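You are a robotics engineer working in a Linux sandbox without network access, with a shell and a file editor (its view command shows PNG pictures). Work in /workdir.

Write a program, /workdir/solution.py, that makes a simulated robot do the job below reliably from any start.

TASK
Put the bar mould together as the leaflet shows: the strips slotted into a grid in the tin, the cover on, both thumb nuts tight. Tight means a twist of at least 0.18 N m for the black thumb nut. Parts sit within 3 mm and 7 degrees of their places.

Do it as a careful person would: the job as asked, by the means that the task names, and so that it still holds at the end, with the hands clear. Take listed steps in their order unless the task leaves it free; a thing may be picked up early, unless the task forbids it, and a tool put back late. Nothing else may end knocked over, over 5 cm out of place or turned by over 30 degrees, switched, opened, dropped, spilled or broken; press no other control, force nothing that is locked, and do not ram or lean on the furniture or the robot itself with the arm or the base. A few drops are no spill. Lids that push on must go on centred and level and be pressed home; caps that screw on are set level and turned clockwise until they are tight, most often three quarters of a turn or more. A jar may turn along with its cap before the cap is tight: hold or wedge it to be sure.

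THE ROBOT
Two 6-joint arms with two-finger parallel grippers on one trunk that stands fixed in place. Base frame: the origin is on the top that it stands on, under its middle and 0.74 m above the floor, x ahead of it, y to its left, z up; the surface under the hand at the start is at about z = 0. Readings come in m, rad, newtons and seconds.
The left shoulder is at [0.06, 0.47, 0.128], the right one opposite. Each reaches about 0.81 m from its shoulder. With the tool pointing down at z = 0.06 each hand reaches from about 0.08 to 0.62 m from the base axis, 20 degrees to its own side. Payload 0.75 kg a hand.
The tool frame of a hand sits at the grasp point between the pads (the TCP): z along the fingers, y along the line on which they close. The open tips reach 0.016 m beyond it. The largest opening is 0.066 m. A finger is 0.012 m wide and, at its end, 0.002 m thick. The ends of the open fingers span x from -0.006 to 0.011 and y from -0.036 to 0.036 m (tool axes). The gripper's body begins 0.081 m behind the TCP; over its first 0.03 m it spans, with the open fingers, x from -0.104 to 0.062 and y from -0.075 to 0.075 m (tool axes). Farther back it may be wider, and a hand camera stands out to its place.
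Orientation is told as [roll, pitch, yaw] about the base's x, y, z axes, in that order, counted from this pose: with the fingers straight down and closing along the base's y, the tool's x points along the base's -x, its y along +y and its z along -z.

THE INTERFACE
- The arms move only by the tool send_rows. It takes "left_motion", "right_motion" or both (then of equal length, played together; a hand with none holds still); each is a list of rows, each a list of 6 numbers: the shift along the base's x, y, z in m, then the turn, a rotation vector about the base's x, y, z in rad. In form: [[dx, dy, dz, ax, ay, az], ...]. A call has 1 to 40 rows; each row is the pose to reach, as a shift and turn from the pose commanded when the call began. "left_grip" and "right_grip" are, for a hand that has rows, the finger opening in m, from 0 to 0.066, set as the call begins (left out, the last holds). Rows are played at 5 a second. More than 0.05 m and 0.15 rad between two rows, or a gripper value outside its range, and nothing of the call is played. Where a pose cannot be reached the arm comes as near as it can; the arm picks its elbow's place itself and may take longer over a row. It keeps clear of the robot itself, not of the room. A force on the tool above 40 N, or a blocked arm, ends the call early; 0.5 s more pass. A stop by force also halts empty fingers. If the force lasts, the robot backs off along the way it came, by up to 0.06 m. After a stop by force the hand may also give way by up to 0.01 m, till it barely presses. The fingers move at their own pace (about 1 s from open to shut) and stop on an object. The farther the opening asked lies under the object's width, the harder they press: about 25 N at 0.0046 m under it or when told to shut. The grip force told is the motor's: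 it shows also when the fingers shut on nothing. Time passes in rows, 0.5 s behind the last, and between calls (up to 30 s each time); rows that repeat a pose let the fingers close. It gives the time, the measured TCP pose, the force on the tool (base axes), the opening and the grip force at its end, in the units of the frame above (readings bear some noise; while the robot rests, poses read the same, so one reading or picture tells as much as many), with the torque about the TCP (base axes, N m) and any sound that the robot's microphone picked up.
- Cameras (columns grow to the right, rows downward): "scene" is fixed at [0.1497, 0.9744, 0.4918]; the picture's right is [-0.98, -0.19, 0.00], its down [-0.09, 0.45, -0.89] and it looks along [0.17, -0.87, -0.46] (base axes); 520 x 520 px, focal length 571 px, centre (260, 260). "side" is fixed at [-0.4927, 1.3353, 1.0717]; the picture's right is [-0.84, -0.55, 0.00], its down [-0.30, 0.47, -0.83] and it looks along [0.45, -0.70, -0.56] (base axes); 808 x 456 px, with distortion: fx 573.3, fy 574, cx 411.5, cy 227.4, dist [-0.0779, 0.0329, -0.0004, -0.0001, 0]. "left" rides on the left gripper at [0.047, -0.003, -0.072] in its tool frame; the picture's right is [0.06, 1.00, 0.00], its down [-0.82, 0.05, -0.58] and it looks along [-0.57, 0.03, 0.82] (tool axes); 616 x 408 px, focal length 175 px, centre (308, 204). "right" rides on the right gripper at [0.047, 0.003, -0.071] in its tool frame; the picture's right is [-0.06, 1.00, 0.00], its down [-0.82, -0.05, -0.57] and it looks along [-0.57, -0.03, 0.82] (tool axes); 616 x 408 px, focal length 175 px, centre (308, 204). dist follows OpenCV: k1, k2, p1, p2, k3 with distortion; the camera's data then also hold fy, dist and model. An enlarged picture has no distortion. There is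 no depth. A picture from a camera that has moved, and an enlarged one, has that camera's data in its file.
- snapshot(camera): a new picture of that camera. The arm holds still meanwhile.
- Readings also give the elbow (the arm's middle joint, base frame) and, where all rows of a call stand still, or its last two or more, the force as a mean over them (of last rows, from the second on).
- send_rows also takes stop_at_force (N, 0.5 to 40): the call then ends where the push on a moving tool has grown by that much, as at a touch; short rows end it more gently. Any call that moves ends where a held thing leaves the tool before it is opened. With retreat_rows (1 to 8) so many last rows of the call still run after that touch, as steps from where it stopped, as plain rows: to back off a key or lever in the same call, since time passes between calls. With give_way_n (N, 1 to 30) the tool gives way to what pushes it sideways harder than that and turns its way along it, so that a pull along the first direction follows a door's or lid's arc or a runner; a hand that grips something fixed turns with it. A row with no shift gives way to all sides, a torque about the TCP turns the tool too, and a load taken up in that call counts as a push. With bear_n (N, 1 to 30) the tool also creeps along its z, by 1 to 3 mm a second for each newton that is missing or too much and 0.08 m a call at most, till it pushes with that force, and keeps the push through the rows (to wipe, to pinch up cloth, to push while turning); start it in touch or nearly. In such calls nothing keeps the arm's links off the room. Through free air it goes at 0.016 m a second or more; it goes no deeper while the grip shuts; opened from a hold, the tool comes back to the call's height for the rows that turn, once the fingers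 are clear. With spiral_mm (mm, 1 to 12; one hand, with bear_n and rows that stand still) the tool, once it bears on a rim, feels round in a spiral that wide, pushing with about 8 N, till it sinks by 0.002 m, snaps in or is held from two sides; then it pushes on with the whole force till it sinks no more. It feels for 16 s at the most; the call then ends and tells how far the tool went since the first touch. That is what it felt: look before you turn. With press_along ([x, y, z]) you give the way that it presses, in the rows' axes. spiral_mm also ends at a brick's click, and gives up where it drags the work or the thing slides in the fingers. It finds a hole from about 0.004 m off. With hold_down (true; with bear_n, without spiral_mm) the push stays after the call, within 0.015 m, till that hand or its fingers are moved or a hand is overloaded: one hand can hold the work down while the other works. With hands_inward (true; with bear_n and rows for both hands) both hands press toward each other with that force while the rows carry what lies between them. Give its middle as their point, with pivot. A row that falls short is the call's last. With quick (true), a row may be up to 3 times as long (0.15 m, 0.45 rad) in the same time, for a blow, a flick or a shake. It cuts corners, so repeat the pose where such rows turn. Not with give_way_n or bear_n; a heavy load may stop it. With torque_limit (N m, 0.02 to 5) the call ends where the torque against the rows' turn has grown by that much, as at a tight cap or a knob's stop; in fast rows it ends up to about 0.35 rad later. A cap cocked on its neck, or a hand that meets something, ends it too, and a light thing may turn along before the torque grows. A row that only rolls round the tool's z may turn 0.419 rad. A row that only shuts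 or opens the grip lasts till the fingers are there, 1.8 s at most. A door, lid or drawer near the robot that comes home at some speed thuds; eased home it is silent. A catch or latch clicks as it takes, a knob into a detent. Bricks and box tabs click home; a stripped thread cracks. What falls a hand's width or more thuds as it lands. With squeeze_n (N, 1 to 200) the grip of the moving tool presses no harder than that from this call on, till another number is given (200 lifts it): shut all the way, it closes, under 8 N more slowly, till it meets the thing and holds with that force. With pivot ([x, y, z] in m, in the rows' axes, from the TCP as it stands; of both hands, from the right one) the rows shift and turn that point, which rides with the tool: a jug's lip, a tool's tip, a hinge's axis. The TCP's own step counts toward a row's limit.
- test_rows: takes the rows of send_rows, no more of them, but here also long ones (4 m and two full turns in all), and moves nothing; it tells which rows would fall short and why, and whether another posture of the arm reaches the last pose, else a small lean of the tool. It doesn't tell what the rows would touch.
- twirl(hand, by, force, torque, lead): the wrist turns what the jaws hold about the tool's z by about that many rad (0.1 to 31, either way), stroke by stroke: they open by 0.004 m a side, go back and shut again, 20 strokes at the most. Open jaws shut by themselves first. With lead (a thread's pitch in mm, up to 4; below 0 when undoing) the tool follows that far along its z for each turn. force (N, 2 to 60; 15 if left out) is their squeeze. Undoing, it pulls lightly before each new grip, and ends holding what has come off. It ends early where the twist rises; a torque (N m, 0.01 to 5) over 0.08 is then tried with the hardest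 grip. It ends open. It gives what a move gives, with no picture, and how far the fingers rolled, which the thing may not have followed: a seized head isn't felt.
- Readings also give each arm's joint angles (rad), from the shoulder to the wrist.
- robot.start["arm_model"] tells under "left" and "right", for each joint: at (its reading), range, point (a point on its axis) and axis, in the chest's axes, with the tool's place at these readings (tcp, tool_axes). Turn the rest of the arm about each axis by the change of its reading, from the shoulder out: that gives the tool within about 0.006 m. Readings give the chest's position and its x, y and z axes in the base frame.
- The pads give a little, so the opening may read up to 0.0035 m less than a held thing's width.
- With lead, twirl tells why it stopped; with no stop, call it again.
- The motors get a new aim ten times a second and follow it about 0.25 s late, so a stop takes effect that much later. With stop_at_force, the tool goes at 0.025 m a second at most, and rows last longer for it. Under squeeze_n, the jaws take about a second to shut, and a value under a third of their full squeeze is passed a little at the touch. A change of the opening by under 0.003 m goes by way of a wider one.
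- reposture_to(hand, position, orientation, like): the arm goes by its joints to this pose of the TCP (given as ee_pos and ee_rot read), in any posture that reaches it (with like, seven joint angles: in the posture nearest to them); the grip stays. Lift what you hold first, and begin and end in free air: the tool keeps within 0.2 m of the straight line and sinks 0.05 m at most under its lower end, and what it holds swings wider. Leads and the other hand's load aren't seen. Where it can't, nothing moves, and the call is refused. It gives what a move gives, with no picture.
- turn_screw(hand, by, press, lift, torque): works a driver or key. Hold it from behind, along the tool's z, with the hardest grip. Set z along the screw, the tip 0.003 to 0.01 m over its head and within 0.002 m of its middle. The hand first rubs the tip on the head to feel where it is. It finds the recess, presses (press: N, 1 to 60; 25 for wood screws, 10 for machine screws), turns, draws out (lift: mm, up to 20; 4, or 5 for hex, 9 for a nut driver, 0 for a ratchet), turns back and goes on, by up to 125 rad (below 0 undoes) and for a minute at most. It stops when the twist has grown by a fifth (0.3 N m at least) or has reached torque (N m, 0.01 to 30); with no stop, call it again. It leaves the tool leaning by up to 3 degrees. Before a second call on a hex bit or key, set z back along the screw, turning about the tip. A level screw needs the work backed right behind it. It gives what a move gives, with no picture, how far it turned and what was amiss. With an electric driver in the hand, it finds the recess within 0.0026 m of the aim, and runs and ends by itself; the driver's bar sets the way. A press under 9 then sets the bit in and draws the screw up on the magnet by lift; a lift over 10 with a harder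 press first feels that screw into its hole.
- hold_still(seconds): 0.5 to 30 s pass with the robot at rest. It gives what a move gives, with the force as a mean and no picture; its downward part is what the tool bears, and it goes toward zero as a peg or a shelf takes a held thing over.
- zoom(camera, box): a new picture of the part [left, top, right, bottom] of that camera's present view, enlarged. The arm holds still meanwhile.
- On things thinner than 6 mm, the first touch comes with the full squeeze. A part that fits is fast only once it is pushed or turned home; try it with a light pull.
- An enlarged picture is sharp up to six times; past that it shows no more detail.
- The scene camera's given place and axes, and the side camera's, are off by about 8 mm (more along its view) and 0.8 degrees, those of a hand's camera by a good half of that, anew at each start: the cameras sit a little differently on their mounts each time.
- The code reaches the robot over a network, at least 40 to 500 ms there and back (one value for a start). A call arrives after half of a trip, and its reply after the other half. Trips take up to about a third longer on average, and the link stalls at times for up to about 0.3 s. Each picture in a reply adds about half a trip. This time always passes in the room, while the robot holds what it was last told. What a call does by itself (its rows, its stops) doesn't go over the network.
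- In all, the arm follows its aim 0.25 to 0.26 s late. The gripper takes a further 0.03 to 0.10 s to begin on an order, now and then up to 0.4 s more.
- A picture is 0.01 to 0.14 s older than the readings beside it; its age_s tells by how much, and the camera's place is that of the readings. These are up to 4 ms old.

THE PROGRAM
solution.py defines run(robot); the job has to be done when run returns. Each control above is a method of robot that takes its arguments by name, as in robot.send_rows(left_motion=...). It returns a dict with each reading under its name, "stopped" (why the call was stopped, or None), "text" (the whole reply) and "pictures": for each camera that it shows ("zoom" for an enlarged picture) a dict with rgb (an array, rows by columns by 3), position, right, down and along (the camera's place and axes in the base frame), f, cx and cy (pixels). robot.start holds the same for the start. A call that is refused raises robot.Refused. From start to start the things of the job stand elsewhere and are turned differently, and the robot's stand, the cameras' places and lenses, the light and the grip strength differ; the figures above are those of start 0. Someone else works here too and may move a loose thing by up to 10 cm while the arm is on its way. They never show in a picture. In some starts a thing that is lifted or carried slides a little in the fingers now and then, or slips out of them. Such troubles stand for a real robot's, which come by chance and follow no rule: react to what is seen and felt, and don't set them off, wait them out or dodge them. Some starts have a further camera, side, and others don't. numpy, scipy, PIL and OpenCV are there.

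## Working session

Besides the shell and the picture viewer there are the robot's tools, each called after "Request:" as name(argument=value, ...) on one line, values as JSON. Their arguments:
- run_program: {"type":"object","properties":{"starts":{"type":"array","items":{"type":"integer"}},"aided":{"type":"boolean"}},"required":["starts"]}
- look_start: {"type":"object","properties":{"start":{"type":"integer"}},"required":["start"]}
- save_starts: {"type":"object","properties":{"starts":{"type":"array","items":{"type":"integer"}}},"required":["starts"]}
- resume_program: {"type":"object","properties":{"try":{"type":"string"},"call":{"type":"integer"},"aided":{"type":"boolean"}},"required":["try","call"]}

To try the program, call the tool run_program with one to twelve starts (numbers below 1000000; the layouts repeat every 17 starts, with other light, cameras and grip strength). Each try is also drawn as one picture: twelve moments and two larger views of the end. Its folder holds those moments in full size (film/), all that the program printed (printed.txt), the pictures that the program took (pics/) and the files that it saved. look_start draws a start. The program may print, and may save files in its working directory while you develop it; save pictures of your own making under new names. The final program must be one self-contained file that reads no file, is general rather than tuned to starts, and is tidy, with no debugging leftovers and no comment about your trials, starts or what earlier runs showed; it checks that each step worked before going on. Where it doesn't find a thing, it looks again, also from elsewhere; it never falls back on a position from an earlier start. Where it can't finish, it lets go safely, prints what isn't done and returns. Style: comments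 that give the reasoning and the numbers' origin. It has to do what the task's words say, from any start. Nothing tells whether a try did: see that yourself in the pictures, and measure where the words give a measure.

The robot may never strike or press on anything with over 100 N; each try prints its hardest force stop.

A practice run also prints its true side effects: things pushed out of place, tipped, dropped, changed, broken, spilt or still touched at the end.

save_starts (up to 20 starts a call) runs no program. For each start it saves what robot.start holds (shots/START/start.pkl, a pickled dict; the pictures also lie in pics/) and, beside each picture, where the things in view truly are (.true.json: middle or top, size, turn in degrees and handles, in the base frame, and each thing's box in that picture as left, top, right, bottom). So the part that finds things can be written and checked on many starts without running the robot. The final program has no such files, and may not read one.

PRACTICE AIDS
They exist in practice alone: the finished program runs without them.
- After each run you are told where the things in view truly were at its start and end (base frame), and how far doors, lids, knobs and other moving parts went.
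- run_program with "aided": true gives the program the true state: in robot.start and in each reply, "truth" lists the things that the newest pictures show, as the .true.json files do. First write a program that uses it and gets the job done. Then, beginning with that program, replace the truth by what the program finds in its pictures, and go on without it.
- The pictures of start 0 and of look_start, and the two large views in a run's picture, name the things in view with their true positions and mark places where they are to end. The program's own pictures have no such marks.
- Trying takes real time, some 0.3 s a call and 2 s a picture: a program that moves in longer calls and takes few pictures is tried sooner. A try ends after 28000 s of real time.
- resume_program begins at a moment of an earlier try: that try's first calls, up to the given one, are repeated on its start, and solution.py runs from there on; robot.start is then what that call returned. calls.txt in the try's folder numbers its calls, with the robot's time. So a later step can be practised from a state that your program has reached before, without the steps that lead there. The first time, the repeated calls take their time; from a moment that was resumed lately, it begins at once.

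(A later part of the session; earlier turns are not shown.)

Request:
run_program(starts=[1,104,225,213,220,301,302,303,304,305,306,307], aided=true)

```text
start 1: the program ran to its end; ended at 1070 s after 578 calls; force stops 0; side effects: none; picture: runs/027_start1/film.png
truly, at the start (base frame, m): long slotted strip middle [0.241, 0.45, 0.019], turned -90.0 degrees; long slotted strip middle [0.277, 0.45, 0.019], turned -90.0 degrees; long slotted strip middle [0.313, 0.45, 0.019], turned -90.0 degrees; short slotted strip middle [0.349, 0.45, 0.019], turned -90.0 degrees; short slotted strip middle [0.385, 0.45, 0.019], turned -90.0 degrees; short slotted strip middle [0.421, 0.45, 0.019], turned -90.0 degrees; short slotted strip middle [0.457, 0.45, 0.019], turned -90.0 degrees; short slotted strip middle [0.493, 0.45, 0.019], turned -90.0 degrees; bar mould cover middle [0.37, -0.118, 0.016], turned 173.0 degrees; black thumb nut middle [0.161, 0.216, 0.008], turned -145.0 degrees; black thumb nut middle [0.496, 0.137, 0.008], turned 48.0 degrees; bar mould tin middle [0.367, 0.185, 0.032], turned -90.0 degrees; dark punch middle [0.367, -0.26, 0.032], turned -90.0 degrees; brass stop pin middle [0.302, -0.26, 0.019], turned -90.0 degrees; thick guide pillar middle [0.437, -0.26, 0.054], turned -90.0 degrees; dark punch middle [0.367, -0.32, 0.032], turned -90.0 degrees
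truly, at the end (base frame, m): long slotted strip middle [0.335, 0.185, 0.025], turned -91.0 degrees; long slotted strip middle [0.367, 0.185, 0.025], turned -90.0 degrees; long slotted strip middle [0.399, 0.185, 0.025], turned -90.0 degrees; short slotted strip middle [0.367, 0.12, 0.025], turned 0.0 degrees; short slotted strip middle [0.367, 0.153, 0.025], turned 0.0 degrees; short slotted strip middle [0.367, 0.184, 0.025], turned 0.0 degrees; short slotted strip middle [0.367, 0.216, 0.025], turned 0.0 degrees; short slotted strip middle [0.368, 0.249, 0.025], turned 0.0 degrees; bar mould cover middle [0.367, 0.184, 0.058], turned -90.0 degrees; black thumb nut middle [0.366, 0.071, 0.052], turned -78.0 degrees; black thumb nut middle [0.368, 0.299, 0.052], turned -176.0 degrees; dark punch middle [0.367, -0.32, 0.032], turned -90.0 degrees; round die middle [0.247, -0.415, 0.014], turned -90.0 degrees; round die middle [0.247, -0.47, 0.014], turned -90.0 degrees; brass stop pin middle [0.302, -0.32, 0.019], turned -90.0 degrees; thin guide pillar middle [0.437, -0.32, 0.054], turned -90.0 degrees
strip 1 is in its place
strip 2 is in its place
strip 3 is in its place
strip 4 is in its place
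strip 5 is in its place
strip 6 is in its place
strip 7 is in its place
strip 8 is in its place
Trouble: the cover is not in the fingers
Trouble: the cover is not in the fingers
Trouble: stopped in row 1 (right hand): the held thing left the tool; the commanded pose is now the measured one
the cover is in its place
thumb nut 1 is in its place
thumb nut 2 is in its place
thumb nut 1 is tight
thumb nut 2 is tight
calls 579 real 1028

start 104: the program ran to its end; ended at 940 s after 599 calls; force stops 0; side effects: none; picture: runs/027_start104/film.png
truly, at the start (base frame, m): long slotted strip middle [0.241, 0.4, 0.019], turned -90.0 degrees; long slotted strip middle [0.277, 0.4, 0.019], turned -90.0 degrees; long slotted strip middle [0.313, 0.4, 0.019], turned -90.0 degrees; short slotted strip middle [0.349, 0.4, 0.019], turned -90.0 degrees; short slotted strip middle [0.385, 0.4, 0.019], turned -90.0 degrees; short slotted strip middle [0.421, 0.4, 0.019], turned -90.0 degrees; short slotted strip middle [0.457, 0.4, 0.019], turned -90.0 degrees; short slotted strip middle [0.493, 0.4, 0.019], turned -90.0 degrees; bar mould cover middle [0.308, -0.135, 0.016], turned -1.0 degrees; black thumb nut middle [0.251, 0.202, 0.008], turned -87.0 degrees; black thumb nut middle [0.191, 0.079, 0.008], turned 57.0 degrees; bar mould tin middle [0.367, 0.135, 0.032], turned -90.0 degrees; dark punch middle [0.367, -0.31, 0.032], turned -90.0 degrees; brass stop pin middle [0.302, -0.31, 0.019], turned -90.0 degrees; leaflet middle [0.627, 0.111, 0.133], turned -88.0 degrees; thick guide pillar middle [0.437, -0.31, 0.054], turned -90.0 degrees
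truly, at the end (base frame, m): long slotted strip middle [0.335, 0.135, 0.025], turned -90.0 degrees; long slotted strip middle [0.367, 0.135, 0.025], turned -90.0 degrees; long slotted strip middle [0.399, 0.135, 0.025], turned -90.0 degrees; short slotted strip middle [0.366, 0.071, 0.025], turned 0.0 degrees; short slotted strip middle [0.367, 0.103, 0.025], turned 0.0 degrees; short slotted strip middle [0.367, 0.135, 0.025], turned 0.0 degrees; short slotted strip middle [0.367, 0.167, 0.025], turned 0.0 degrees; short slotted strip middle [0.367, 0.199, 0.025], turned 0.0 degrees; bar mould cover middle [0.368, 0.134, 0.058], turned -90.0 degrees; black thumb nut middle [0.366, 0.02, 0.052], turned -102.0 degrees; black thumb nut middle [0.368, 0.248, 0.052], turned 79.0 degrees; dark punch middle [0.367, -0.37, 0.032], turned -90.0 degrees; brass stop pin middle [0.302, -0.37, 0.019], turned -90.0 degrees; dark punch middle [0.367, -0.31, 0.032], turned -90.0 degrees; round die middle [0.247, -0.465, 0.014], turned -90.0 degrees; thin guide pillar middle [0.437, -0.37, 0.054], turned -90.0 degrees
strip 1 is in its place
strip 2 is in its place
strip 3 is in its place
strip 4 is in its place
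strip 5 is in its place
strip 6 is in its place
strip 7 is in its place
strip 8 is in its place
the cover is in its place
thumb nut 1 is in its place
thumb nut 2 is in its place
thumb nut 1 is tight
thumb nut 2 is tight
calls 600 real 919

start 225: the program ran to its end; ended at 906 s after 487 calls; force stops 0; side effects: none; picture: runs/027_start225/film.png
truly, at the start (base frame, m): long slotted strip middle [0.241, 0.4, 0.019], turned -90.0 degrees; long slotted strip middle [0.277, 0.4, 0.019], turned -90.0 degrees; long slotted strip middle [0.313, 0.4, 0.019], turned -90.0 degrees; short slotted strip middle [0.349, 0.4, 0.019], turned -90.0 degrees; short slotted strip middle [0.385, 0.4, 0.019], turned -90.0 degrees; short slotted strip middle [0.421, 0.4, 0.019], turned -90.0 degrees; short slotted strip middle [0.457, 0.4, 0.019], turned -90.0 degrees; short slotted strip middle [0.493, 0.4, 0.019], turned -90.0 degrees; bar mould cover middle [0.363, -0.156, 0.016], turned 3.0 degrees; black thumb nut middle [0.489, 0.234, 0.008], turned 169.0 degrees; black thumb nut middle [0.422, -0.024, 0.008], turned -166.0 degrees; thin guide pillar middle [0.437, -0.37, 0.054], turned -90.0 degrees; dark punch middle [0.367, -0.37, 0.032], turned -90.0 degrees; thick guide pillar middle [0.437, -0.31, 0.054], turned -90.0 degrees; brass stop pin middle [0.302, -0.37, 0.019], turned -90.0 degrees; dark punch middle [0.367, -0.31, 0.032], turned -90.0 degrees
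truly, at the end (base frame, m): long slotted strip middle [0.335, 0.135, 0.025], turned -90.0 degrees; long slotted strip middle [0.367, 0.136, 0.025], turned -90.0 degrees; long slotted strip middle [0.399, 0.136, 0.025], turned -90.0 degrees; short slotted strip middle [0.367, 0.071, 0.025], turned 0.0 degrees; short slotted strip middle [0.367, 0.103, 0.025], turned 0.0 degrees; short slotted strip middle [0.367, 0.135, 0.025], turned 0.0 degrees; short slotted strip middle [0.367, 0.168, 0.025], turned 0.0 degrees; short slotted strip middle [0.367, 0.199, 0.025], turned 0.0 degrees; bar mould cover middle [0.367, 0.137, 0.058], turned 90.0 degrees; black thumb nut middle [0.367, 0.25, 0.058], turned -7.0 degrees; black thumb nut middle [0.422, -0.024, 0.008], turned -166.0 degrees; dark punch middle [0.367, -0.37, 0.032], turned -90.0 degrees; brass stop pin middle [0.302, -0.37, 0.019], turned -90.0 degrees; round die middle [0.247, -0.465, 0.014], turned -90.0 degrees; dark punch middle [0.367, -0.31, 0.032], turned -90.0 degrees; thin guide pillar middle [0.437, -0.37, 0.054], turned -90.0 degrees
strip 1 is in its place
strip 2 is in its place
strip 3 is in its place
strip 4 is in its place
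strip 5 is in its place
strip 6 is in its place
strip 7 is in its place
strip 8 is in its place
the cover is in its place
Trouble: thumb nut 1 is not where it was
Trouble: thumb nut 1 is not where it was
Trouble: thumb nut 1 is not where it was
thumb nut 1 is in its place
Trouble: thumb nut 2 is not where it was
Trouble: thumb nut 2 is not where it was
Trouble: thumb nut 2 is not where it was
Trouble: thumb nut 2 is not where it was
Trouble: thumb nut 2 is not where it was
Trouble: thumb nut 2 is not where it was
Not done: thumb nut 2 is not in its place
Not done: thumb nut 1 is not tight
Not done: thumb nut 2 is not tight
calls 488 real 787

start 213: the program ran to its end; ended at 1144 s after 560 calls; force stops 0; side effects: none; picture: runs/027_start213/film.png
truly, at the start (base frame, m): long slotted strip middle [0.241, 0.4, 0.019], turned -90.0 degrees; long slotted strip middle [0.277, 0.4, 0.019], turned -90.0 degrees; long slotted strip middle [0.313, 0.4, 0.019], turned -90.0 degrees; short slotted strip middle [0.349, 0.4, 0.019], turned -90.0 degrees; short slotted strip middle [0.385, 0.4, 0.019], turned -90.0 degrees; short slotted strip middle [0.421, 0.4, 0.019], turned -90.0 degrees; short slotted strip middle [0.457, 0.4, 0.019], turned -90.0 degrees; short slotted strip middle [0.493, 0.4, 0.019], turned -90.0 degrees; bar mould cover middle [0.248, -0.127, 0.016], turned 163.0 degrees; black thumb nut middle [0.471, 0.087, 0.008], turned -81.0 degrees; black thumb nut middle [0.241, 0.103, 0.008], turned -29.0 degrees; bar mould tin middle [0.367, 0.135, 0.032], turned -90.0 degrees; leaflet middle [0.621, 0.087, 0.133], turned -92.0 degrees; dark punch middle [0.367, -0.31, 0.032], turned -90.0 degrees; brass stop pin middle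 [0.302, -0.31, 0.019], turned -90.0 degrees; thick guide pillar middle [0.437, -0.31, 0.054], turned -90.0 degrees
truly, at the end (base frame, m): long slotted strip middle [0.335, 0.134, 0.025], turned -90.0 degrees; long slotted strip middle [0.367, 0.134, 0.025], turned -90.0 degrees; long slotted strip middle [0.399, 0.135, 0.025], turned -90.0 degrees; short slotted strip middle [0.366, 0.071, 0.025], turned 0.0 degrees; short slotted strip middle [0.367, 0.103, 0.025], turned 0.0 degrees; short slotted strip middle [0.367, 0.134, 0.025], turned 0.0 degrees; short slotted strip middle [0.367, 0.166, 0.025], turned 0.0 degrees; short slotted strip middle [0.368, 0.198, 0.025], turned 0.0 degrees; bar mould cover middle [0.366, 0.135, 0.058], turned 90.0 degrees; black thumb nut middle [0.367, 0.02, 0.052], turned -122.0 degrees; black thumb nut middle [0.367, 0.248, 0.052], turned -7.0 degrees; dark punch middle [0.367, -0.37, 0.032], turned -90.0 degrees; brass stop pin middle [0.302, -0.37, 0.019], turned -90.0 degrees; thin guide pillar middle [0.437, -0.37, 0.054], turned -90.0 degrees; dark punch middle [0.367, -0.31, 0.032], turned -90.0 degrees; round die middle [0.247, -0.465, 0.014], turned -90.0 degrees
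strip 1 is in its place
strip 2 is in its place
strip 3 is in its place
strip 4 is in its place
strip 5 is in its place
strip 6 is in its place
strip 7 is in its place
strip 8 is in its place
the cover is in its place
thumb nut 1 is in its place
Trouble: thumb nut 2 is not where it was
thumb nut 2 is in its place
thumb nut 1 is tight
thumb nut 2 is tight
calls 561 real 1031

start 220: the program ran to its end; ended at 1062 s after 592 calls; force stops 0; side effects: none; picture: runs/027_start220/film.png
truly, at the start (base frame, m): long slotted strip middle [0.241, 0.4, 0.019], turned -90.0 degrees; long slotted strip middle [0.277, 0.4, 0.019], turned -90.0 degrees; long slotted strip middle [0.313, 0.4, 0.019], turned -90.0 degrees; short slotted strip middle [0.349, 0.4, 0.019], turned -90.0 degrees; short slotted strip middle [0.385, 0.4, 0.019], turned -90.0 degrees; short slotted strip middle [0.421, 0.4, 0.019], turned -90.0 degrees; short slotted strip middle [0.457, 0.4, 0.019], turned -90.0 degrees; short slotted strip middle [0.493, 0.4, 0.019], turned -90.0 degrees; bar mould cover middle [0.389, -0.147, 0.016], turned 2.0 degrees; black thumb nut middle [0.231, -0.019, 0.008], turned 92.0 degrees; black thumb nut middle [0.217, 0.198, 0.008], turned 89.0 degrees; thin guide pillar middle [0.437, -0.37, 0.054], turned -90.0 degrees; dark punch middle [0.367, -0.37, 0.032], turned -90.0 degrees; thick guide pillar middle [0.437, -0.31, 0.054], turned -90.0 degrees; brass stop pin middle [0.302, -0.37, 0.019], turned -90.0 degrees; dark punch middle [0.367, -0.31, 0.032], turned -90.0 degrees
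truly, at the end (base frame, m): long slotted strip middle [0.334, 0.134, 0.025], turned -90.0 degrees; long slotted strip middle [0.366, 0.134, 0.025], turned -90.0 degrees; long slotted strip middle [0.399, 0.134, 0.025], turned -90.0 degrees; short slotted strip middle [0.366, 0.07, 0.025], turned 0.0 degrees; short slotted strip middle [0.366, 0.102, 0.025], turned 0.0 degrees; short slotted strip middle [0.367, 0.134, 0.025], turned 0.0 degrees; short slotted strip middle [0.367, 0.167, 0.025], turned 0.0 degrees; short slotted strip middle [0.366, 0.198, 0.025], turned 0.0 degrees; bar mould cover middle [0.367, 0.134, 0.058], turned -90.0 degrees; black thumb nut middle [0.367, 0.248, 0.052], turned 119.0 degrees; black thumb nut middle [0.366, 0.02, 0.052], turned 95.0 degrees; dark punch middle [0.367, -0.37, 0.032], turned -90.0 degrees; brass stop pin middle [0.302, -0.37, 0.019], turned -90.0 degrees; round die middle [0.247, -0.465, 0.014], turned -90.0 degrees; dark punch middle [0.367, -0.31, 0.032], turned -90.0 degrees; thin guide pillar middle [0.437, -0.37, 0.054], turned -90.0 degrees
strip 1 is in its place
strip 2 is in its place
strip 3 is in its place
strip 4 is in its place
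strip 5 is in its place
strip 6 is in its place
strip 7 is in its place
strip 8 is in its place
the cover is in its place
thumb nut 1 is in its place
thumb nut 2 is in its place
thumb nut 1 is tight
thumb nut 2 is tight
calls 593 real 989

start 301: the program ran to its end; ended at 1045 s after 594 calls; force stops 0; side effects: none; picture: runs/027_start301/film.png
truly, at the start (base frame, m): long slotted strip middle [0.241, 0.4, 0.019], turned -90.0 degrees; long slotted strip middle [0.277, 0.4, 0.019], turned -90.0 degrees; long slotted strip middle [0.313, 0.4, 0.019], turned -90.0 degrees; short slotted strip middle [0.349, 0.4, 0.019], turned -90.0 degrees; short slotted strip middle [0.385, 0.4, 0.019], turned -90.0 degrees; short slotted strip middle [0.421, 0.4, 0.019], turned -90.0 degrees; short slotted strip middle [0.457, 0.4, 0.019], turned -90.0 degrees; short slotted strip middle [0.493, 0.4, 0.019], turned -90.0 degrees; bar mould cover middle [0.227, -0.112, 0.016], turned 166.0 degrees; black thumb nut middle [0.177, 0.087, 0.008], turned -34.0 degrees; black thumb nut middle [0.483, 0.074, 0.008], turned -150.0 degrees; thin guide pillar middle [0.437, -0.37, 0.054], turned -90.0 degrees; dark punch middle [0.367, -0.37, 0.032], turned -90.0 degrees; thick guide pillar middle [0.437, -0.31, 0.054], turned -90.0 degrees; brass stop pin middle [0.302, -0.37, 0.019], turned -90.0 degrees; dark punch middle [0.367, -0.31, 0.032], turned -90.0 degrees
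truly, at the end (base frame, m): long slotted strip middle [0.336, 0.135, 0.025], turned -90.0 degrees; long slotted strip middle [0.368, 0.135, 0.025], turned -90.0 degrees; long slotted strip middle [0.4, 0.135, 0.025], turned -90.0 degrees; short slotted strip middle [0.367, 0.07, 0.025], turned 0.0 degrees; short slotted strip middle [0.368, 0.103, 0.025], turned 0.0 degrees; short slotted strip middle [0.368, 0.135, 0.025], turned 0.0 degrees; short slotted strip middle [0.367, 0.166, 0.025], turned 0.0 degrees; short slotted strip middle [0.368, 0.198, 0.025], turned 0.0 degrees; bar mould cover middle [0.368, 0.135, 0.058], turned 90.0 degrees; black thumb nut middle [0.368, 0.248, 0.052], turned -16.0 degrees; black thumb nut middle [0.367, 0.02, 0.052], turned 164.0 degrees; dark punch middle [0.367, -0.37, 0.032], turned -90.0 degrees; brass stop pin middle [0.302, -0.37, 0.019], turned -90.0 degrees; round die middle [0.247, -0.465, 0.014], turned -90.0 degrees; dark punch middle [0.367, -0.31, 0.032], turned -90.0 degrees; thin guide pillar middle [0.437, -0.37, 0.054], turned -90.0 degrees
strip 1 is in its place
strip 2 is in its place
strip 3 is in its place
strip 4 is in its place
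strip 5 is in its place
strip 6 is in its place
strip 7 is in its place
strip 8 is in its place
the cover is in its place
thumb nut 1 is in its place
thumb nut 2 is in its place
thumb nut 1 is tight
thumb nut 2 is tight
calls 595 real 992

start 302: the program ran to its end; ended at 1033 s after 573 calls; force stops 0; side effects: none; picture: runs/027_start302/film.png
truly, at the start (base frame, m): long slotted strip middle [0.241, 0.4, 0.019], turned -90.0 degrees; long slotted strip middle [0.277, 0.4, 0.019], turned -90.0 degrees; long slotted strip middle [0.313, 0.4, 0.019], turned -90.0 degrees; short slotted strip middle [0.349, 0.4, 0.019], turned -90.0 degrees; short slotted strip middle [0.385, 0.4, 0.019], turned -90.0 degrees; short slotted strip middle [0.421, 0.4, 0.019], turned -90.0 degrees; short slotted strip middle [0.457, 0.4, 0.019], turned -90.0 degrees; short slotted strip middle [0.493, 0.4, 0.019], turned -90.0 degrees; bar mould cover middle [0.439, -0.163, 0.016], turned 6.0 degrees; black thumb nut middle [0.342, -0.039, 0.008], turned 98.0 degrees; black thumb nut middle [0.155, 0.289, 0.008], turned -148.0 degrees; thin guide pillar middle [0.437, -0.37, 0.054], turned -90.0 degrees; dark punch middle [0.367, -0.37, 0.032], turned -90.0 degrees; thick guide pillar middle [0.437, -0.31, 0.054], turned -90.0 degrees; brass stop pin middle [0.302, -0.37, 0.019], turned -90.0 degrees; dark punch middle [0.367, -0.31, 0.032], turned -90.0 degrees
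truly, at the end (base frame, m): long slotted strip middle [0.335, 0.135, 0.025], turned -90.0 degrees; long slotted strip middle [0.367, 0.135, 0.025], turned -90.0 degrees; long slotted strip middle [0.399, 0.135, 0.025], turned -90.0 degrees; short slotted strip middle [0.366, 0.071, 0.025], turned 0.0 degrees; short slotted strip middle [0.367, 0.103, 0.025], turned 0.0 degrees; short slotted strip middle [0.368, 0.134, 0.025], turned 0.0 degrees; short slotted strip middle [0.368, 0.166, 0.025], turned 0.0 degrees; short slotted strip middle [0.368, 0.199, 0.025], turned 0.0 degrees; bar mould cover middle [0.367, 0.135, 0.058], turned 89.0 degrees; black thumb nut middle [0.368, 0.249, 0.052], turned 118.0 degrees; black thumb nut middle [0.366, 0.021, 0.052], turned -130.0 degrees; dark punch middle [0.367, -0.37, 0.032], turned -90.0 degrees; brass stop pin middle [0.302, -0.37, 0.019], turned -90.0 degrees; round die middle [0.247, -0.465, 0.014], turned -90.0 degrees; dark punch middle [0.367, -0.31, 0.032], turned -90.0 degrees; thin guide pillar middle [0.437, -0.37, 0.054], turned -90.0 degrees
strip 1 is in its place
strip 2 is in its place
strip 3 is in its place
strip 4 is in its place
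strip 5 is in its place
strip 6 is in its place
strip 7 is in its place
strip 8 is in its place
the cover is in its place
thumb nut 1 is in its place
thumb nut 2 is in its place
thumb nut 1 is tight
thumb nut 2 is tight
calls 574 real 979

start 303: the program ran to its end; ended at 1096 s after 566 calls; force stops 0; side effects: none; picture: runs/027_start303/film.png
truly, at the start (base frame, m): long slotted strip middle [0.191, 0.4, 0.019], turned -90.0 degrees; long slotted strip middle [0.227, 0.4, 0.019], turned -90.0 degrees; long slotted strip middle [0.263, 0.4, 0.019], turned -90.0 degrees; short slotted strip middle [0.299, 0.4, 0.019], turned -90.0 degrees; short slotted strip middle [0.335, 0.4, 0.019], turned -90.0 degrees; short slotted strip middle [0.371, 0.4, 0.019], turned -90.0 degrees; short slotted strip middle [0.407, 0.4, 0.019], turned -90.0 degrees; short slotted strip middle [0.443, 0.4, 0.019], turned -90.0 degrees; bar mould cover middle [0.232, -0.081, 0.016], turned -179.0 degrees; black thumb nut middle [0.282, -0.195, 0.008], turned -56.0 degrees; black thumb nut middle [0.103, 0.153, 0.008], turned 23.0 degrees; thin guide pillar middle [0.387, -0.37, 0.054], turned -90.0 degrees; dark punch middle [0.317, -0.37, 0.032], turned -90.0 degrees; thick guide pillar middle [0.387, -0.31, 0.054], turned -90.0 degrees; silver stripper bar middle [0.402, -0.595, 0.016], turned -90.0 degrees; blue punch plate middle [0.462, -0.595, 0.017], turned -90.0 degrees
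truly, at the end (base frame, m): long slotted strip middle [0.285, 0.134, 0.025], turned 90.0 degrees; long slotted strip middle [0.317, 0.134, 0.025], turned -90.0 degrees; long slotted strip middle [0.349, 0.134, 0.025], turned -90.0 degrees; short slotted strip middle [0.317, 0.07, 0.025], turned 0.0 degrees; short slotted strip middle [0.317, 0.102, 0.025], turned 0.0 degrees; short slotted strip middle [0.317, 0.133, 0.025], turned 0.0 degrees; short slotted strip middle [0.317, 0.166, 0.025], turned 0.0 degrees; short slotted strip middle [0.317, 0.198, 0.025], turned 0.0 degrees; bar mould cover middle [0.318, 0.135, 0.058], turned 90.0 degrees; black thumb nut middle [0.317, 0.02, 0.052], turned -24.0 degrees; black thumb nut middle [0.317, 0.248, 0.052], turned 44.0 degrees; dark punch middle [0.317, -0.37, 0.032], turned -90.0 degrees; thin guide pillar middle [0.387, -0.37, 0.054], turned -90.0 degrees; dark punch middle [0.317, -0.31, 0.032], turned -90.0 degrees; brass stop pin middle [0.252, -0.37, 0.019], turned -90.0 degrees; thick guide pillar middle [0.387, -0.31, 0.054], turned -90.0 degrees
strip 1 is in its place
strip 2 is in its place
strip 3 is in its place
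strip 4 is in its place
strip 5 is in its place
strip 6 is in its place
strip 7 is in its place
strip 8 is in its place
Trouble: the cover is not where it was
the cover is in its place
thumb nut 1 is in its place
thumb nut 2 is in its place
thumb nut 1 is tight
thumb nut 2 is tight
calls 567 real 1006

start 304: the program ran to its end; ended at 952 s after 597 calls; force stops 0; side effects: none; picture: runs/027_start304/film.png
truly, at the start (base frame, m): long slotted strip middle [0.241, 0.4, 0.019], turned -90.0 degrees; long slotted strip middle [0.277, 0.4, 0.019], turned -90.0 degrees; long slotted strip middle [0.313, 0.4, 0.019], turned -90.0 degrees; short slotted strip middle [0.349, 0.4, 0.019], turned -90.0 degrees; short slotted strip middle [0.385, 0.4, 0.019], turned -90.0 degrees; short slotted strip middle [0.421, 0.4, 0.019], turned -90.0 degrees; short slotted strip middle [0.457, 0.4, 0.019], turned -90.0 degrees; short slotted strip middle [0.493, 0.4, 0.019], turned -90.0 degrees; bar mould cover middle [0.346, -0.134, 0.016], turned 161.0 degrees; black thumb nut middle [0.199, 0.044, 0.008], turned -2.0 degrees; black thumb nut middle [0.142, 0.242, 0.008], turned 25.0 degrees; thin guide pillar middle [0.437, -0.37, 0.054], turned -90.0 degrees; dark punch middle [0.367, -0.37, 0.032], turned -90.0 degrees; thick guide pillar middle [0.437, -0.31, 0.054], turned -90.0 degrees; brass stop pin middle [0.302, -0.37, 0.019], turned -90.0 degrees; dark punch middle [0.367, -0.31, 0.032], turned -90.0 degrees
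truly, at the end (base frame, m): long slotted strip middle [0.336, 0.134, 0.025], turned -90.0 degrees; long slotted strip middle [0.368, 0.134, 0.025], turned -90.0 degrees; long slotted strip middle [0.4, 0.135, 0.025], turned -90.0 degrees; short slotted strip middle [0.369, 0.07, 0.025], turned 1.0 degrees; short slotted strip middle [0.368, 0.103, 0.025], turned 0.0 degrees; short slotted strip middle [0.368, 0.135, 0.025], turned 0.0 degrees; short slotted strip middle [0.367, 0.167, 0.025], turned 0.0 degrees; short slotted strip middle [0.368, 0.198, 0.025], turned 0.0 degrees; bar mould cover middle [0.367, 0.135, 0.058], turned 90.0 degrees; black thumb nut middle [0.368, 0.021, 0.052], turned -12.0 degrees; black thumb nut middle [0.367, 0.249, 0.052], turned 49.0 degrees; dark punch middle [0.367, -0.37, 0.032], turned -90.0 degrees; brass stop pin middle [0.302, -0.37, 0.019], turned -90.0 degrees; thin guide pillar middle [0.437, -0.37, 0.054], turned -90.0 degrees; dark punch middle [0.367, -0.31, 0.032], turned -90.0 degrees; round die middle [0.247, -0.465, 0.014], turned -90.0 degrees
strip 1 is in its place
strip 2 is in its place
strip 3 is in its place
strip 4 is in its place
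strip 5 is in its place
strip 6 is in its place
strip 7 is in its place
strip 8 is in its place
the cover is in its place
Trouble: thumb nut 1 is not where it was
thumb nut 1 is in its place
thumb nut 2 is in its place
thumb nut 1 is tight
thumb nut 2 is tight
calls 598 real 960

start 305: the program ran to its end; ended at 896 s after 556 calls; force stops 0; side effects: none; picture: runs/027_start305/film.png
truly, at the start (base frame, m): long slotted strip middle [0.241, 0.4, 0.019], turned -90.0 degrees; long slotted strip middle [0.277, 0.4, 0.019], turned -90.0 degrees; long slotted strip middle [0.313, 0.4, 0.019], turned -90.0 degrees; short slotted strip middle [0.349, 0.4, 0.019], turned -90.0 degrees; short slotted strip middle [0.385, 0.4, 0.019], turned -90.0 degrees; short slotted strip middle [0.421, 0.4, 0.019], turned -90.0 degrees; short slotted strip middle [0.457, 0.4, 0.019], turned -90.0 degrees; short slotted strip middle [0.493, 0.4, 0.019], turned -90.0 degrees; bar mould cover middle [0.389, -0.147, 0.016], turned 2.0 degrees; black thumb nut middle [0.231, -0.019, 0.008], turned 92.0 degrees; black thumb nut middle [0.217, 0.198, 0.008], turned 89.0 degrees; thin guide pillar middle [0.437, -0.37, 0.054], turned -90.0 degrees; dark punch middle [0.367, -0.37, 0.032], turned -90.0 degrees; thick guide pillar middle [0.437, -0.31, 0.054], turned -90.0 degrees; brass stop pin middle [0.302, -0.37, 0.019], turned -90.0 degrees; dark punch middle [0.367, -0.31, 0.032], turned -90.0 degrees
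truly, at the end (base frame, m): long slotted strip middle [0.336, 0.134, 0.025], turned -90.0 degrees; long slotted strip middle [0.368, 0.134, 0.025], turned -90.0 degrees; long slotted strip middle [0.4, 0.134, 0.025], turned -90.0 degrees; short slotted strip middle [0.368, 0.069, 0.025], turned 0.0 degrees; short slotted strip middle [0.368, 0.102, 0.025], turned 0.0 degrees; short slotted strip middle [0.368, 0.134, 0.025], turned 0.0 degrees; short slotted strip middle [0.368, 0.165, 0.025], turned 0.0 degrees; short slotted strip middle [0.368, 0.198, 0.025], turned 0.0 degrees; bar mould cover middle [0.368, 0.134, 0.058], turned -90.0 degrees; black thumb nut middle [0.368, 0.248, 0.052], turned 115.0 degrees; black thumb nut middle [0.368, 0.02, 0.052], turned 99.0 degrees; dark punch middle [0.367, -0.37, 0.032], turned -90.0 degrees; brass stop pin middle [0.302, -0.37, 0.019], turned -90.0 degrees; round die middle [0.247, -0.465, 0.014], turned -90.0 degrees; dark punch middle [0.367, -0.31, 0.032], turned -90.0 degrees; thin guide pillar middle [0.437, -0.37, 0.054], turned -90.0 degrees
strip 1 is in its place
strip 2 is in its place
strip 3 is in its place
strip 4 is in its place
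strip 5 is in its place
strip 6 is in its place
strip 7 is in its place
strip 8 is in its place
the cover is in its place
thumb nut 1 is in its place
thumb nut 2 is in its place
thumb nut 1 is tight
thumb nut 2 is tight
calls 557 real 889

start 306: the program ran to its end; ended at 2202 s after 1156 calls; force stops 0; side effects: none; picture: runs/027_start306/film.png
truly, at the start (base frame, m): long slotted strip middle [0.241, 0.45, 0.019], turned -90.0 degrees; long slotted strip middle [0.277, 0.45, 0.019], turned -90.0 degrees; long slotted strip middle [0.313, 0.45, 0.019], turned -90.0 degrees; short slotted strip middle [0.349, 0.45, 0.019], turned -90.0 degrees; short slotted strip middle [0.385, 0.45, 0.019], turned -90.0 degrees; short slotted strip middle [0.421, 0.45, 0.019], turned -90.0 degrees; short slotted strip middle [0.457, 0.45, 0.019], turned -90.0 degrees; short slotted strip middle [0.493, 0.45, 0.019], turned -90.0 degrees; bar mould cover middle [0.232, -0.113, 0.016], turned 164.0 degrees; black thumb nut middle [0.21, 0.03, 0.008], turned 109.0 degrees; black thumb nut middle [0.487, 0.105, 0.008], turned 39.0 degrees; silver stripper bar middle [0.452, -0.545, 0.016], turned -90.0 degrees; thin guide pillar middle [0.437, -0.32, 0.054], turned -90.0 degrees; dark punch middle [0.367, -0.32, 0.032], turned -90.0 degrees; blue punch plate middle [0.512, -0.545, 0.017], turned -90.0 degrees; round die middle [0.247, -0.47, 0.014], turned -90.0 degrees
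truly, at the end (base frame, m): long slotted strip middle [0.335, 0.185, 0.025], turned -91.0 degrees; long slotted strip middle [0.367, 0.185, 0.025], turned -91.0 degrees; long slotted strip middle [0.399, 0.185, 0.025], turned -91.0 degrees; short slotted strip middle [0.366, 0.122, 0.025], turned -1.0 degrees; short slotted strip middle [0.367, 0.153, 0.025], turned -1.0 degrees; short slotted strip middle [0.367, 0.185, 0.025], turned 0.0 degrees; short slotted strip middle [0.367, 0.217, 0.025], turned 0.0 degrees; short slotted strip middle [0.367, 0.249, 0.025], turned -1.0 degrees; bar mould cover middle [0.367, 0.186, 0.058], turned 90.0 degrees; black thumb nut middle [0.368, 0.299, 0.052], turned 127.0 degrees; black thumb nut middle [0.34, 0.059, 0.008], turned 7.0 degrees; dark punch middle [0.367, -0.32, 0.032], turned -90.0 degrees; round die middle [0.247, -0.415, 0.014], turned -90.0 degrees; round die middle [0.247, -0.47, 0.014], turned -90.0 degrees; brass stop pin middle [0.302, -0.32, 0.019], turned -90.0 degrees; thin guide pillar middle [0.437, -0.32, 0.054], turned -90.0 degrees
strip 1 is in its place
strip 2 is in its place
strip 3 is in its place
strip 4 is in its place
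strip 5 is in its place
strip 6 is in its place
strip 7 is in its place
strip 8 is in its place
the cover is in its place
thumb nut 1 is in its place
thumb nut 2 is in its place
thumb nut 1 is tight
Trouble: thumb nut 2 is not on its stud
Trouble: thumb nut 2 has come off its stud
Trouble: thumb nut 2 was not found
Trouble: thumb nut 2 was not found
Trouble: thumb nut 2 was not found
Trouble: thumb nut 2 was not found
Not done: thumb nut 2 is not tight
calls 1157 real 2024

start 307: the program ran to its end; ended at 987 s after 573 calls; force stops 0; side effects: none; picture: runs/027_start307/film.png
truly, at the start (base frame, m): long slotted strip middle [0.241, 0.45, 0.019], turned -90.0 degrees; long slotted strip middle [0.277, 0.45, 0.019], turned -90.0 degrees; long slotted strip middle [0.313, 0.45, 0.019], turned -90.0 degrees; short slotted strip middle [0.349, 0.45, 0.019], turned -90.0 degrees; short slotted strip middle [0.385, 0.45, 0.019], turned -90.0 degrees; short slotted strip middle [0.421, 0.45, 0.019], turned -90.0 degrees; short slotted strip middle [0.457, 0.45, 0.019], turned -90.0 degrees; short slotted strip middle [0.493, 0.45, 0.019], turned -90.0 degrees; bar mould cover middle [0.37, -0.118, 0.016], turned 173.0 degrees; black thumb nut middle [0.161, 0.216, 0.008], turned -145.0 degrees; black thumb nut middle [0.496, 0.137, 0.008], turned 48.0 degrees; silver stripper bar middle [0.452, -0.545, 0.016], turned -90.0 degrees; thin guide pillar middle [0.437, -0.32, 0.054], turned -90.0 degrees; dark punch middle [0.367, -0.32, 0.032], turned -90.0 degrees; blue punch plate middle [0.512, -0.545, 0.017], turned -90.0 degrees; round die middle [0.247, -0.47, 0.014], turned -90.0 degrees
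truly, at the end (base frame, m): long slotted strip middle [0.336, 0.184, 0.025], turned -90.0 degrees; long slotted strip middle [0.368, 0.184, 0.025], turned -90.0 degrees; long slotted strip middle [0.4, 0.184, 0.025], turned -90.0 degrees; short slotted strip middle [0.368, 0.12, 0.025], turned 0.0 degrees; short slotted strip middle [0.369, 0.151, 0.025], turned 0.0 degrees; short slotted strip middle [0.368, 0.183, 0.025], turned 0.0 degrees; short slotted strip middle [0.369, 0.216, 0.025], turned 1.0 degrees; short slotted strip middle [0.368, 0.248, 0.025], turned 0.0 degrees; bar mould cover middle [0.368, 0.183, 0.058], turned -90.0 degrees; black thumb nut middle [0.368, 0.07, 0.052], turned -99.0 degrees; black thumb nut middle [0.368, 0.298, 0.052], turned -174.0 degrees; dark punch middle [0.367, -0.32, 0.032], turned -90.0 degrees; round die middle [0.247, -0.415, 0.014], turned -90.0 degrees; brass stop pin middle [0.302, -0.32, 0.019], turned -90.0 degrees; round die middle [0.247, -0.47, 0.014], turned -90.0 degrees; thin guide pillar middle [0.437, -0.32, 0.054], turned -90.0 degrees
strip 1 is in its place
strip 2 is in its place
strip 3 is in its place
strip 4 is in its place
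strip 5 is in its place
strip 6 is in its place
strip 7 is in its place
strip 8 is in its place
Trouble: stopped in row 3 (left hand): the held thing left the tool; the commanded pose is now the measured one
the cover is in its place
thumb nut 1 is in its place
thumb nut 2 is in its place
thumb nut 1 is tight
thumb nut 2 is tight
calls 574 real 967
```

```bash
cd /workdir; W=190 ./t 027 225 'CHECKPOINT thumb_nut_1' '' 'see|TROUBLE|>>> [pl]|match' | head -70
```

```text
#339 match -> (([424., -20., 0.]), 0)
#341 see l the cover OK 263/263 tw [-0.2 0. 0.5 -5.1 0.6 1.5] st [-0.2 -0.5 0.8 2.7 0.9 2.9] TRUE-B [2.2 -6.4 0.2] yaw -1.1 tilt 0/0.1
#341 match -> (([422., -20., 0.]), 0)
#341 see l nut 1 OK 43/52 tw [0.2 3.4 -0.1 0. 0.1 0.] st [0.2 3.4 -0. -0. 0. 0.] TRUE-B [-0.2 -7.4 0.] yaw 14.0 tilt 0/0.0
#341 >>> plan nut 1 clock 607.0
#343 >>> pick nut 1 clock 607.0
#346 see l nut 1 OK 42/52 tw [-0.2 -1.2 0.3 -1. -0.2 0.3] st [0.1 2.6 0. -0. -0. 0.] TRUE-B [-0.1 -6.6 -0.] yaw 14.0 tilt 0/0.0
#348 see l nut 1 OK 34/52 tw [0.6 -0.3 -0.7 0.8 0.7 -0.1] st [0.7 2.4 -0.1 0. -0. 0.] TRUE-B [-0.7 -6.4 0.1] yaw 14.0 tilt 0/0.0
#350 see l nut 1 NO 4/52 tw [0.2 -0.1 0.1 -0. -0.1 -0.] st [0.7 2.4 -0.1 0. -0. 0.] TRUE-B [-0.7 -6.4 0.1] yaw 14.0 tilt 0/0.0
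#350 TROUBLE nut 1 is not where it was
#351 match -> (([486., 242., 0.]), 0)
#354 see l the cover OK 212/241 tw [1.8 -0.1 -0.3 5.8 3.6 0.2] st [-0.1 -0.5 0.8 5.1 3.7 2.9] TRUE-B [2.5 -5.8 0.1] yaw -1.1 tilt 0/0.3
#354 match -> (([486., 240., 0.]), 0)
#354 see l nut 1 OK 41/52 tw [-1.1 1.6 0.2 0.1 0.1 0.] st [-1. 1.6 0.1 -0. 0.1 -0.] TRUE-B [4. -7.6 -0.1] yaw -11.0 tilt 0/0.0
#354 >>> plan nut 1 clock 632.2
#356 >>> pick nut 1 clock 632.2
#359 see l nut 1 OK 35/52 tw [0.7 0.4 -0.2 0.5 -0.2 0.] st [-0.6 1.8 -0. 0. 0.1 -0.] TRUE-B [3.6 -7.8 0.] yaw -11.0 tilt 0/0.0
#361 see l nut 1 NO 0/52 tw [-0. 0. 0. -0. 0. 0.] st [-0.6 1.8 -0. 0. 0.1 -0.] TRUE-B [-5.4 -106.8 0.] yaw -10.0 tilt 0/0.0
#361 TROUBLE nut 1 is not where it was
#362 match -> (([486., 242., 0.]), 0)
#364 see l the cover OK 219/249 tw [0.9 -0. -0.2 3.7 2.5 -0.4] st [0. -0.6 0.8 6. 4.7 2.7] TRUE-B [2.6 -6.1 0.2] yaw -1.1 tilt 0/0.4
#364 match -> None
#364 match -> (([424., -24., 0.]), 0)
#366 see l the cover OK 260/261 tw [0.5 0.2 0.3 -4.9 -3.7 0.3] st [0.1 -0.6 0.8 4.7 3.9 2.5] TRUE-B [2.6 -6.2 0.1] yaw -1.1 tilt 0/0.3
#366 match -> (([422., -20., 0.]), 0)
#366 see l nut 1 OK 44/52 tw [0.2 3. -0.1 0.1 0.2 0.] st [0.2 3. -0. 0. 0. -0.] TRUE-B [-0.2 -7. 0.] yaw 14.0 tilt 0/0.0
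#366 >>> plan nut 1 clock 664.6
#368 >>> pick nut 1 clock 664.6
#371 see l nut 1 OK 43/52 tw [0.2 -0.5 0.5 -0.9 -0.5 0.1] st [0.3 2.7 0. -0. -0. 0.] TRUE-B [-0.3 -6.7 -0.] yaw 14.0 tilt 0/0.0
#373 see l nut 1 OK 37/52 tw [-0.4 -0.3 -0.9 0.8 0.5 -0.1] st [0. 2.6 -0.1 0.1 0. -0.] TRUE-B [-0. -6.6 0.1] yaw 14.0 tilt 0/0.0
#375 see l nut 1 NO 4/52 tw [0.1 0. -0. 0. -0. -0.] st [0. 2.6 -0.1 0.1 0. -0.] TRUE-B [-0. -6.6 0.1] yaw 14.0 tilt 0/0.0
#375 TROUBLE nut 1 is not where it was
#376 match -> (([478., 144., 0.]), 0)
#379 see l the cover OK 224/238 tw [0.5 -0.1 0.3 1.5 -0.1 -0.8] st [0.1 -0.6 0.9 5. 4.1 2.4] TRUE-B [1.6 -6.2 -0.] yaw -1.1 tilt 0/0.3
#379 match -> (([478., 142., 0.]), 0)
#379 see l nut 1 OK 42/52 tw [-0.9 0.9 0.2 -0. 0. 0.] st [-0.9 0.9 0.1 -0. 0. -0.] TRUE-B [2.9 -7.9 -0.1] yaw -10.0 tilt 0/0.0
#379 >>> plan nut 1 clock 689.5
#381 >>> pick nut 1 clock 689.5
#384 see l nut 1 OK 38/52 tw [0.9 0.6 -0.1 0.2 -0.6 -0.] st [-0.4 1.2 -0. -0. 0. -0.] TRUE-B [2.4 -8.2 0.] yaw -10.0 tilt 0/0.0
#386 see l nut 1 OK 42/52 tw [0. -0.3 -0.2 0.9 0.1 -0.] st [-0.3 0.9 -0. 0.1 0. -0.] TRUE-B [2.3 -7.9 0.] yaw -10.0 tilt 0/0.0
#388 see l nut 1 OK 39/52 tw [0.3 -0.2 -0.3 0.5 -1. -0.1] st [-0. 0.7 -0.1 0.1 -0.1 -0.] TRUE-B [2. -7.7 0.1] yaw -10.0 tilt 0/0.0
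#392 see l nut 1 OK 33/39 HELD tw [-0.5 0.1 -0.7 3.3 -12.1 0.] st [-0.3 0.1 -0.5 1.6 -13. 0.] TRUE-B [1.1 -7.5 -0.3] yaw -9.0 tilt 1/0.3
#392 see l the cover OK 85/87 tw [0.9 0.3 -0.4 4.5 -3.5 1.5] st [0.2 -0.6 0.8 5.3 3.6 2.6] TRUE-B [1.6 -6.3 0.] yaw -1.1 tilt 0/0.3
#392 >>> lower nut 1 clock 714.6
#396 see l nut 1 OK 35/39 HELD tw [-0.4 0. -0.5 0.6 -7.1 0.] st [-0.5 0.1 -0.8 1.9 -21.6 0.] TRUE-B [4.5 -6.4 -0.] yaw -7.8 tilt 2/0.4
#396 see l the cover OK 125/138 tw [1. 0.1 -0.5 -2.8 -5.8 -2.4] st [0.4 -0.7 0.8 4.7 2.6 2.2] TRUE-B [1.5 -6.5 0.] yaw -1.1 tilt 0/0.3
#402 see l nut 1 OK 39/39 HELD tw [-0.3 0.1 -0.4 4. 1.8 -0.] st [-0.7 0.2 -1.1 3.9 -21.9 0.] TRUE-B [4.4 -6.2 -0.6] yaw -7.9 tilt 2/0.1
#402 see l the cover OK 97/103 tw [0. 0.3 0.5 1.9 -1.8 -3.1] st [0.4 -0.7 0.9 4.9 2.3 2.] TRUE-B [1.6 -6.5 -0.1] yaw -1.0 tilt 0/0.3
#403 >>> let_go nut 1 the tin clock 739.5
#407 see l the cover OK 166/180 tw [0.7 -0.2 -0.5 -5.5 -0.4 0.3] st [0.4 -0.7 0.9 4.3 2.3 2.] TRUE-B [1.5 -5.8 -0.] yaw -1.0 tilt 0/0.2
#407 match -> (([478., 140., 0.]), 0)
#409 see l the cover OK 228/237 tw [0.1 0.3 0.2 1.5 0.8 -0.4] st [0.4 -0.7 0.9 4.4 2.4 2.] TRUE-B [1.6 -5.8 -0.] yaw -1.0 tilt 0/0.2
#409 match -> None
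#409 match -> (([424., -20., 0.]), 0)
#411 see l the cover OK 259/261 tw [-0.2 0.3 0.2 -3.6 -1.5 -0.3] st [0.4 -0.7 0.9 3.9 2.3 1.9] TRUE-B [1.7 -5.8 -0.1] yaw -1.0 tilt 0/0.2
#411 match -> (([422., -20., 0.]), 0)
#411 see l nut 2 OK 44/52 tw [0.2 3.4 -0.1 0.1 0.2 0.] st [0.1 3.4 -0. 0. 0. -0.] TRUE-B [-0.1 -7.4 0.] yaw 14.0 tilt 0/0.0
#411 >>> plan nut 2 clock 753.2
#413 >>> pick nut 2 clock 753.2
#416 see l nut 2 OK 43/52 tw [0.1 -0.6 0.5 -0.8 -0.5 0.1] st [0.2 3. 0.1 -0. -0. 0.] TRUE-B [-0.2 -7. -0.1] yaw 14.0 tilt 0/0.0
#418 see l nut 2 OK 37/52 tw [0. -0.5 -0.5 0.6 0.3 -0.1] st [0.2 2.7 -0.1 0. 0. 0.] TRUE-B [-0.2 -6.7 0.1] yaw 14.0 tilt 0/0.0
#420 see l nut 2 NO 6/52 tw [-0.1 0.2 -0.2 0.1 0. -0.] st [0.2 2.7 -0.1 0. 0. 0.] TRUE-B [-0.2 -6.7 0.1] yaw 14.0 tilt 0/0.0
#420 TROUBLE nut 2 is not where it was
#421 match -> (([422., -20., 0.]), 0)
#423 see l the cover OK 259/261 tw [0.1 0. -0. -3.3 -1.4 -0.6] st [0.4 -0.7 0.9 3.5 2.2 1.9] TRUE-B [1.8 -5.7 -0.1] yaw -1.0 tilt 0/0.2
#423 match -> (([422., -20., 0.]), 0)
#423 see l nut 2 OK 43/52 tw [0.3 3.1 -0.1 0.1 0.2 0.] st [0.3 3.1 -0. 0. 0. -0.] TRUE-B [-0.3 -7.1 0.] yaw 14.0 tilt 0/0.0
#423 >>> plan nut 2 clock 776.7
#425 >>> pick nut 2 clock 776.7
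#428 see l nut 2 OK 43/52 tw [-0.1 -0.2 0.3 -0.4 -0.3 0.1] st [0.2 3. 0. -0. -0. 0.] TRUE-B [-0.2 -7. -0.] yaw 14.0 tilt 0/0.0
```

```bash
cd /workdir && W=190 ./t 027 306 'CHECKPOINT tighten_thumb_nut_2' 'find' | head -70
```

```text
#529 CHECKPOINT tighten_thumb_nut_2
#530 go l [374.41 294.84 125.] off [1.96 -0.14 4.25 -6.26 -10.16 1.29] F [-0.2, -0.6, -5.7] w 0.0418
#530 >>> tighten nut 2 clock 829.1
#531 go l [366.68 68.65 119.47] off [2.22 -0.8 6.01 -8.08 9.75 -4.13] F [-8.5, 11.1, -3.0] w 0.0418
#532 see l the cover OK 161/178 tw [-0.5 -0.3 -0.5 -5.4 4.4 -1.4] st [0.7 0.1 0.8 2.6 1.6 2.1] TRUE-B [-1.8 1.8 -0.4] yaw 0.1 tilt 0/0.2
#532 see l nut 2 OK 48/52 tw [0.7 0.6 0.1 -0.8 5.7 2.] st [0.1 0.3 0.2 -1.6 3.2 -0.] TRUE-B [-1.1 2. 0.3] yaw 37.1 tilt 0/0.2
#533 go l [367.1 68.99 70.2] off [1.25 -1.9 -0.8 -3.58 2.22 -2.42] F [2.8, -4.0, 3.0] w 0.0418
#535 roll (2.8, 0.3) {} False q6 2.81 w 0.0418 T [-0.08, -0.21, -0.02] moved [0.11 -1.69 -4.68] [127.0, 36.0]
#536 see l the cover NO 33/45 tw [-0.8 0.3 -0.3 -0. -0.2 0.6] st [0.5 0.3 0.8 2.7 1.7 0.3] TRUE-B [-1.8 1.8 -0.4] yaw 0.1 tilt 0/0.2
#536 see l nut 2 OK 49/52 tw [-0.7 0.2 0.2 -4.2 -0.4 -1.2] st [0.1 0.3 0.4 -3.9 2.8 0.] TRUE-B [-0.6 1.8 0.1] yaw 37.1 tilt 0/0.3
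#537 go l [366.65 69.12 70.43] off [-0.27 0.34 -1.47 3.16 -1.62 2.56] F [2.1, -3.6, -4.9] w 0.0418
#539 grip l 0 w 0.0251 14.1
#540 roll (-2.8, 0.3, 0.0008912676813146139) {'torque_limit': 0.22} False q6 -2.78 w 0.0251 T [0.18, 0.15, 0.06] moved [0.58 -2.4 7.05] [127.0, 75.0]
#541 grip l 0.042 w 0.042 0.1
#542 roll (2.8, 0.3) {} False q6 2.78 w 0.042 T [-0.03, 0.01, 0.0] moved [-0.05 3.87 -10.54] [127.0, 7.0]
#543 see l the cover OK 52/72 tw [0.7 -0.4 0.2 -1.8 -1.8 -0.4] st [0.5 0.3 0.8 2.6 1.6 0.6] TRUE-B [-1.7 2.2 -0.4] yaw 1.1 tilt 0/0.2
#543 see l nut 2 NO 0/52 tw [0. 0. -0. 0. 0. 0.] st [0.1 0.2 0.4 -3.8 2.8 0.] TRUE-B [-26.8 -10.5 -49.9] yaw 8.2 tilt 0/0.3
#543 TROUBLE nut 2 is not on its stud
#544 go l [366.3 70.9 125.] off [-0.43 -0.03 0.83 -1.36 -2.03 4.57] F [0.1, -0.6, -5.6] w 0.042
#544 >>> tighten nut 2 clock 860.7
#545 go l [366.86 69.52 119.9] off [-1.43 0.63 5.17 -3.76 7.94 5.13] F [-2.7, 4.7, 0.1] w 0.042
#546 see l the cover OK 161/182 tw [-0.7 -0.2 -0.3 -4.4 4.3 -0.7] st [0.5 0.3 0.8 2.3 2. 0.6] TRUE-B [-1.7 2.5 -0.4] yaw 1.1 tilt 0/0.2
#546 see l nut 2 NO 0/52 tw [0. 0. 0. -0. 0. -0.] st [0.1 0.2 0.4 -3.9 2.8 0.] TRUE-B [-26.8 -10.3 -49.9] yaw 8.2 tilt 0/0.3
#546 TROUBLE nut 2 has come off its stud
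#546 >>> tighten nut 2 clock 866.2
```

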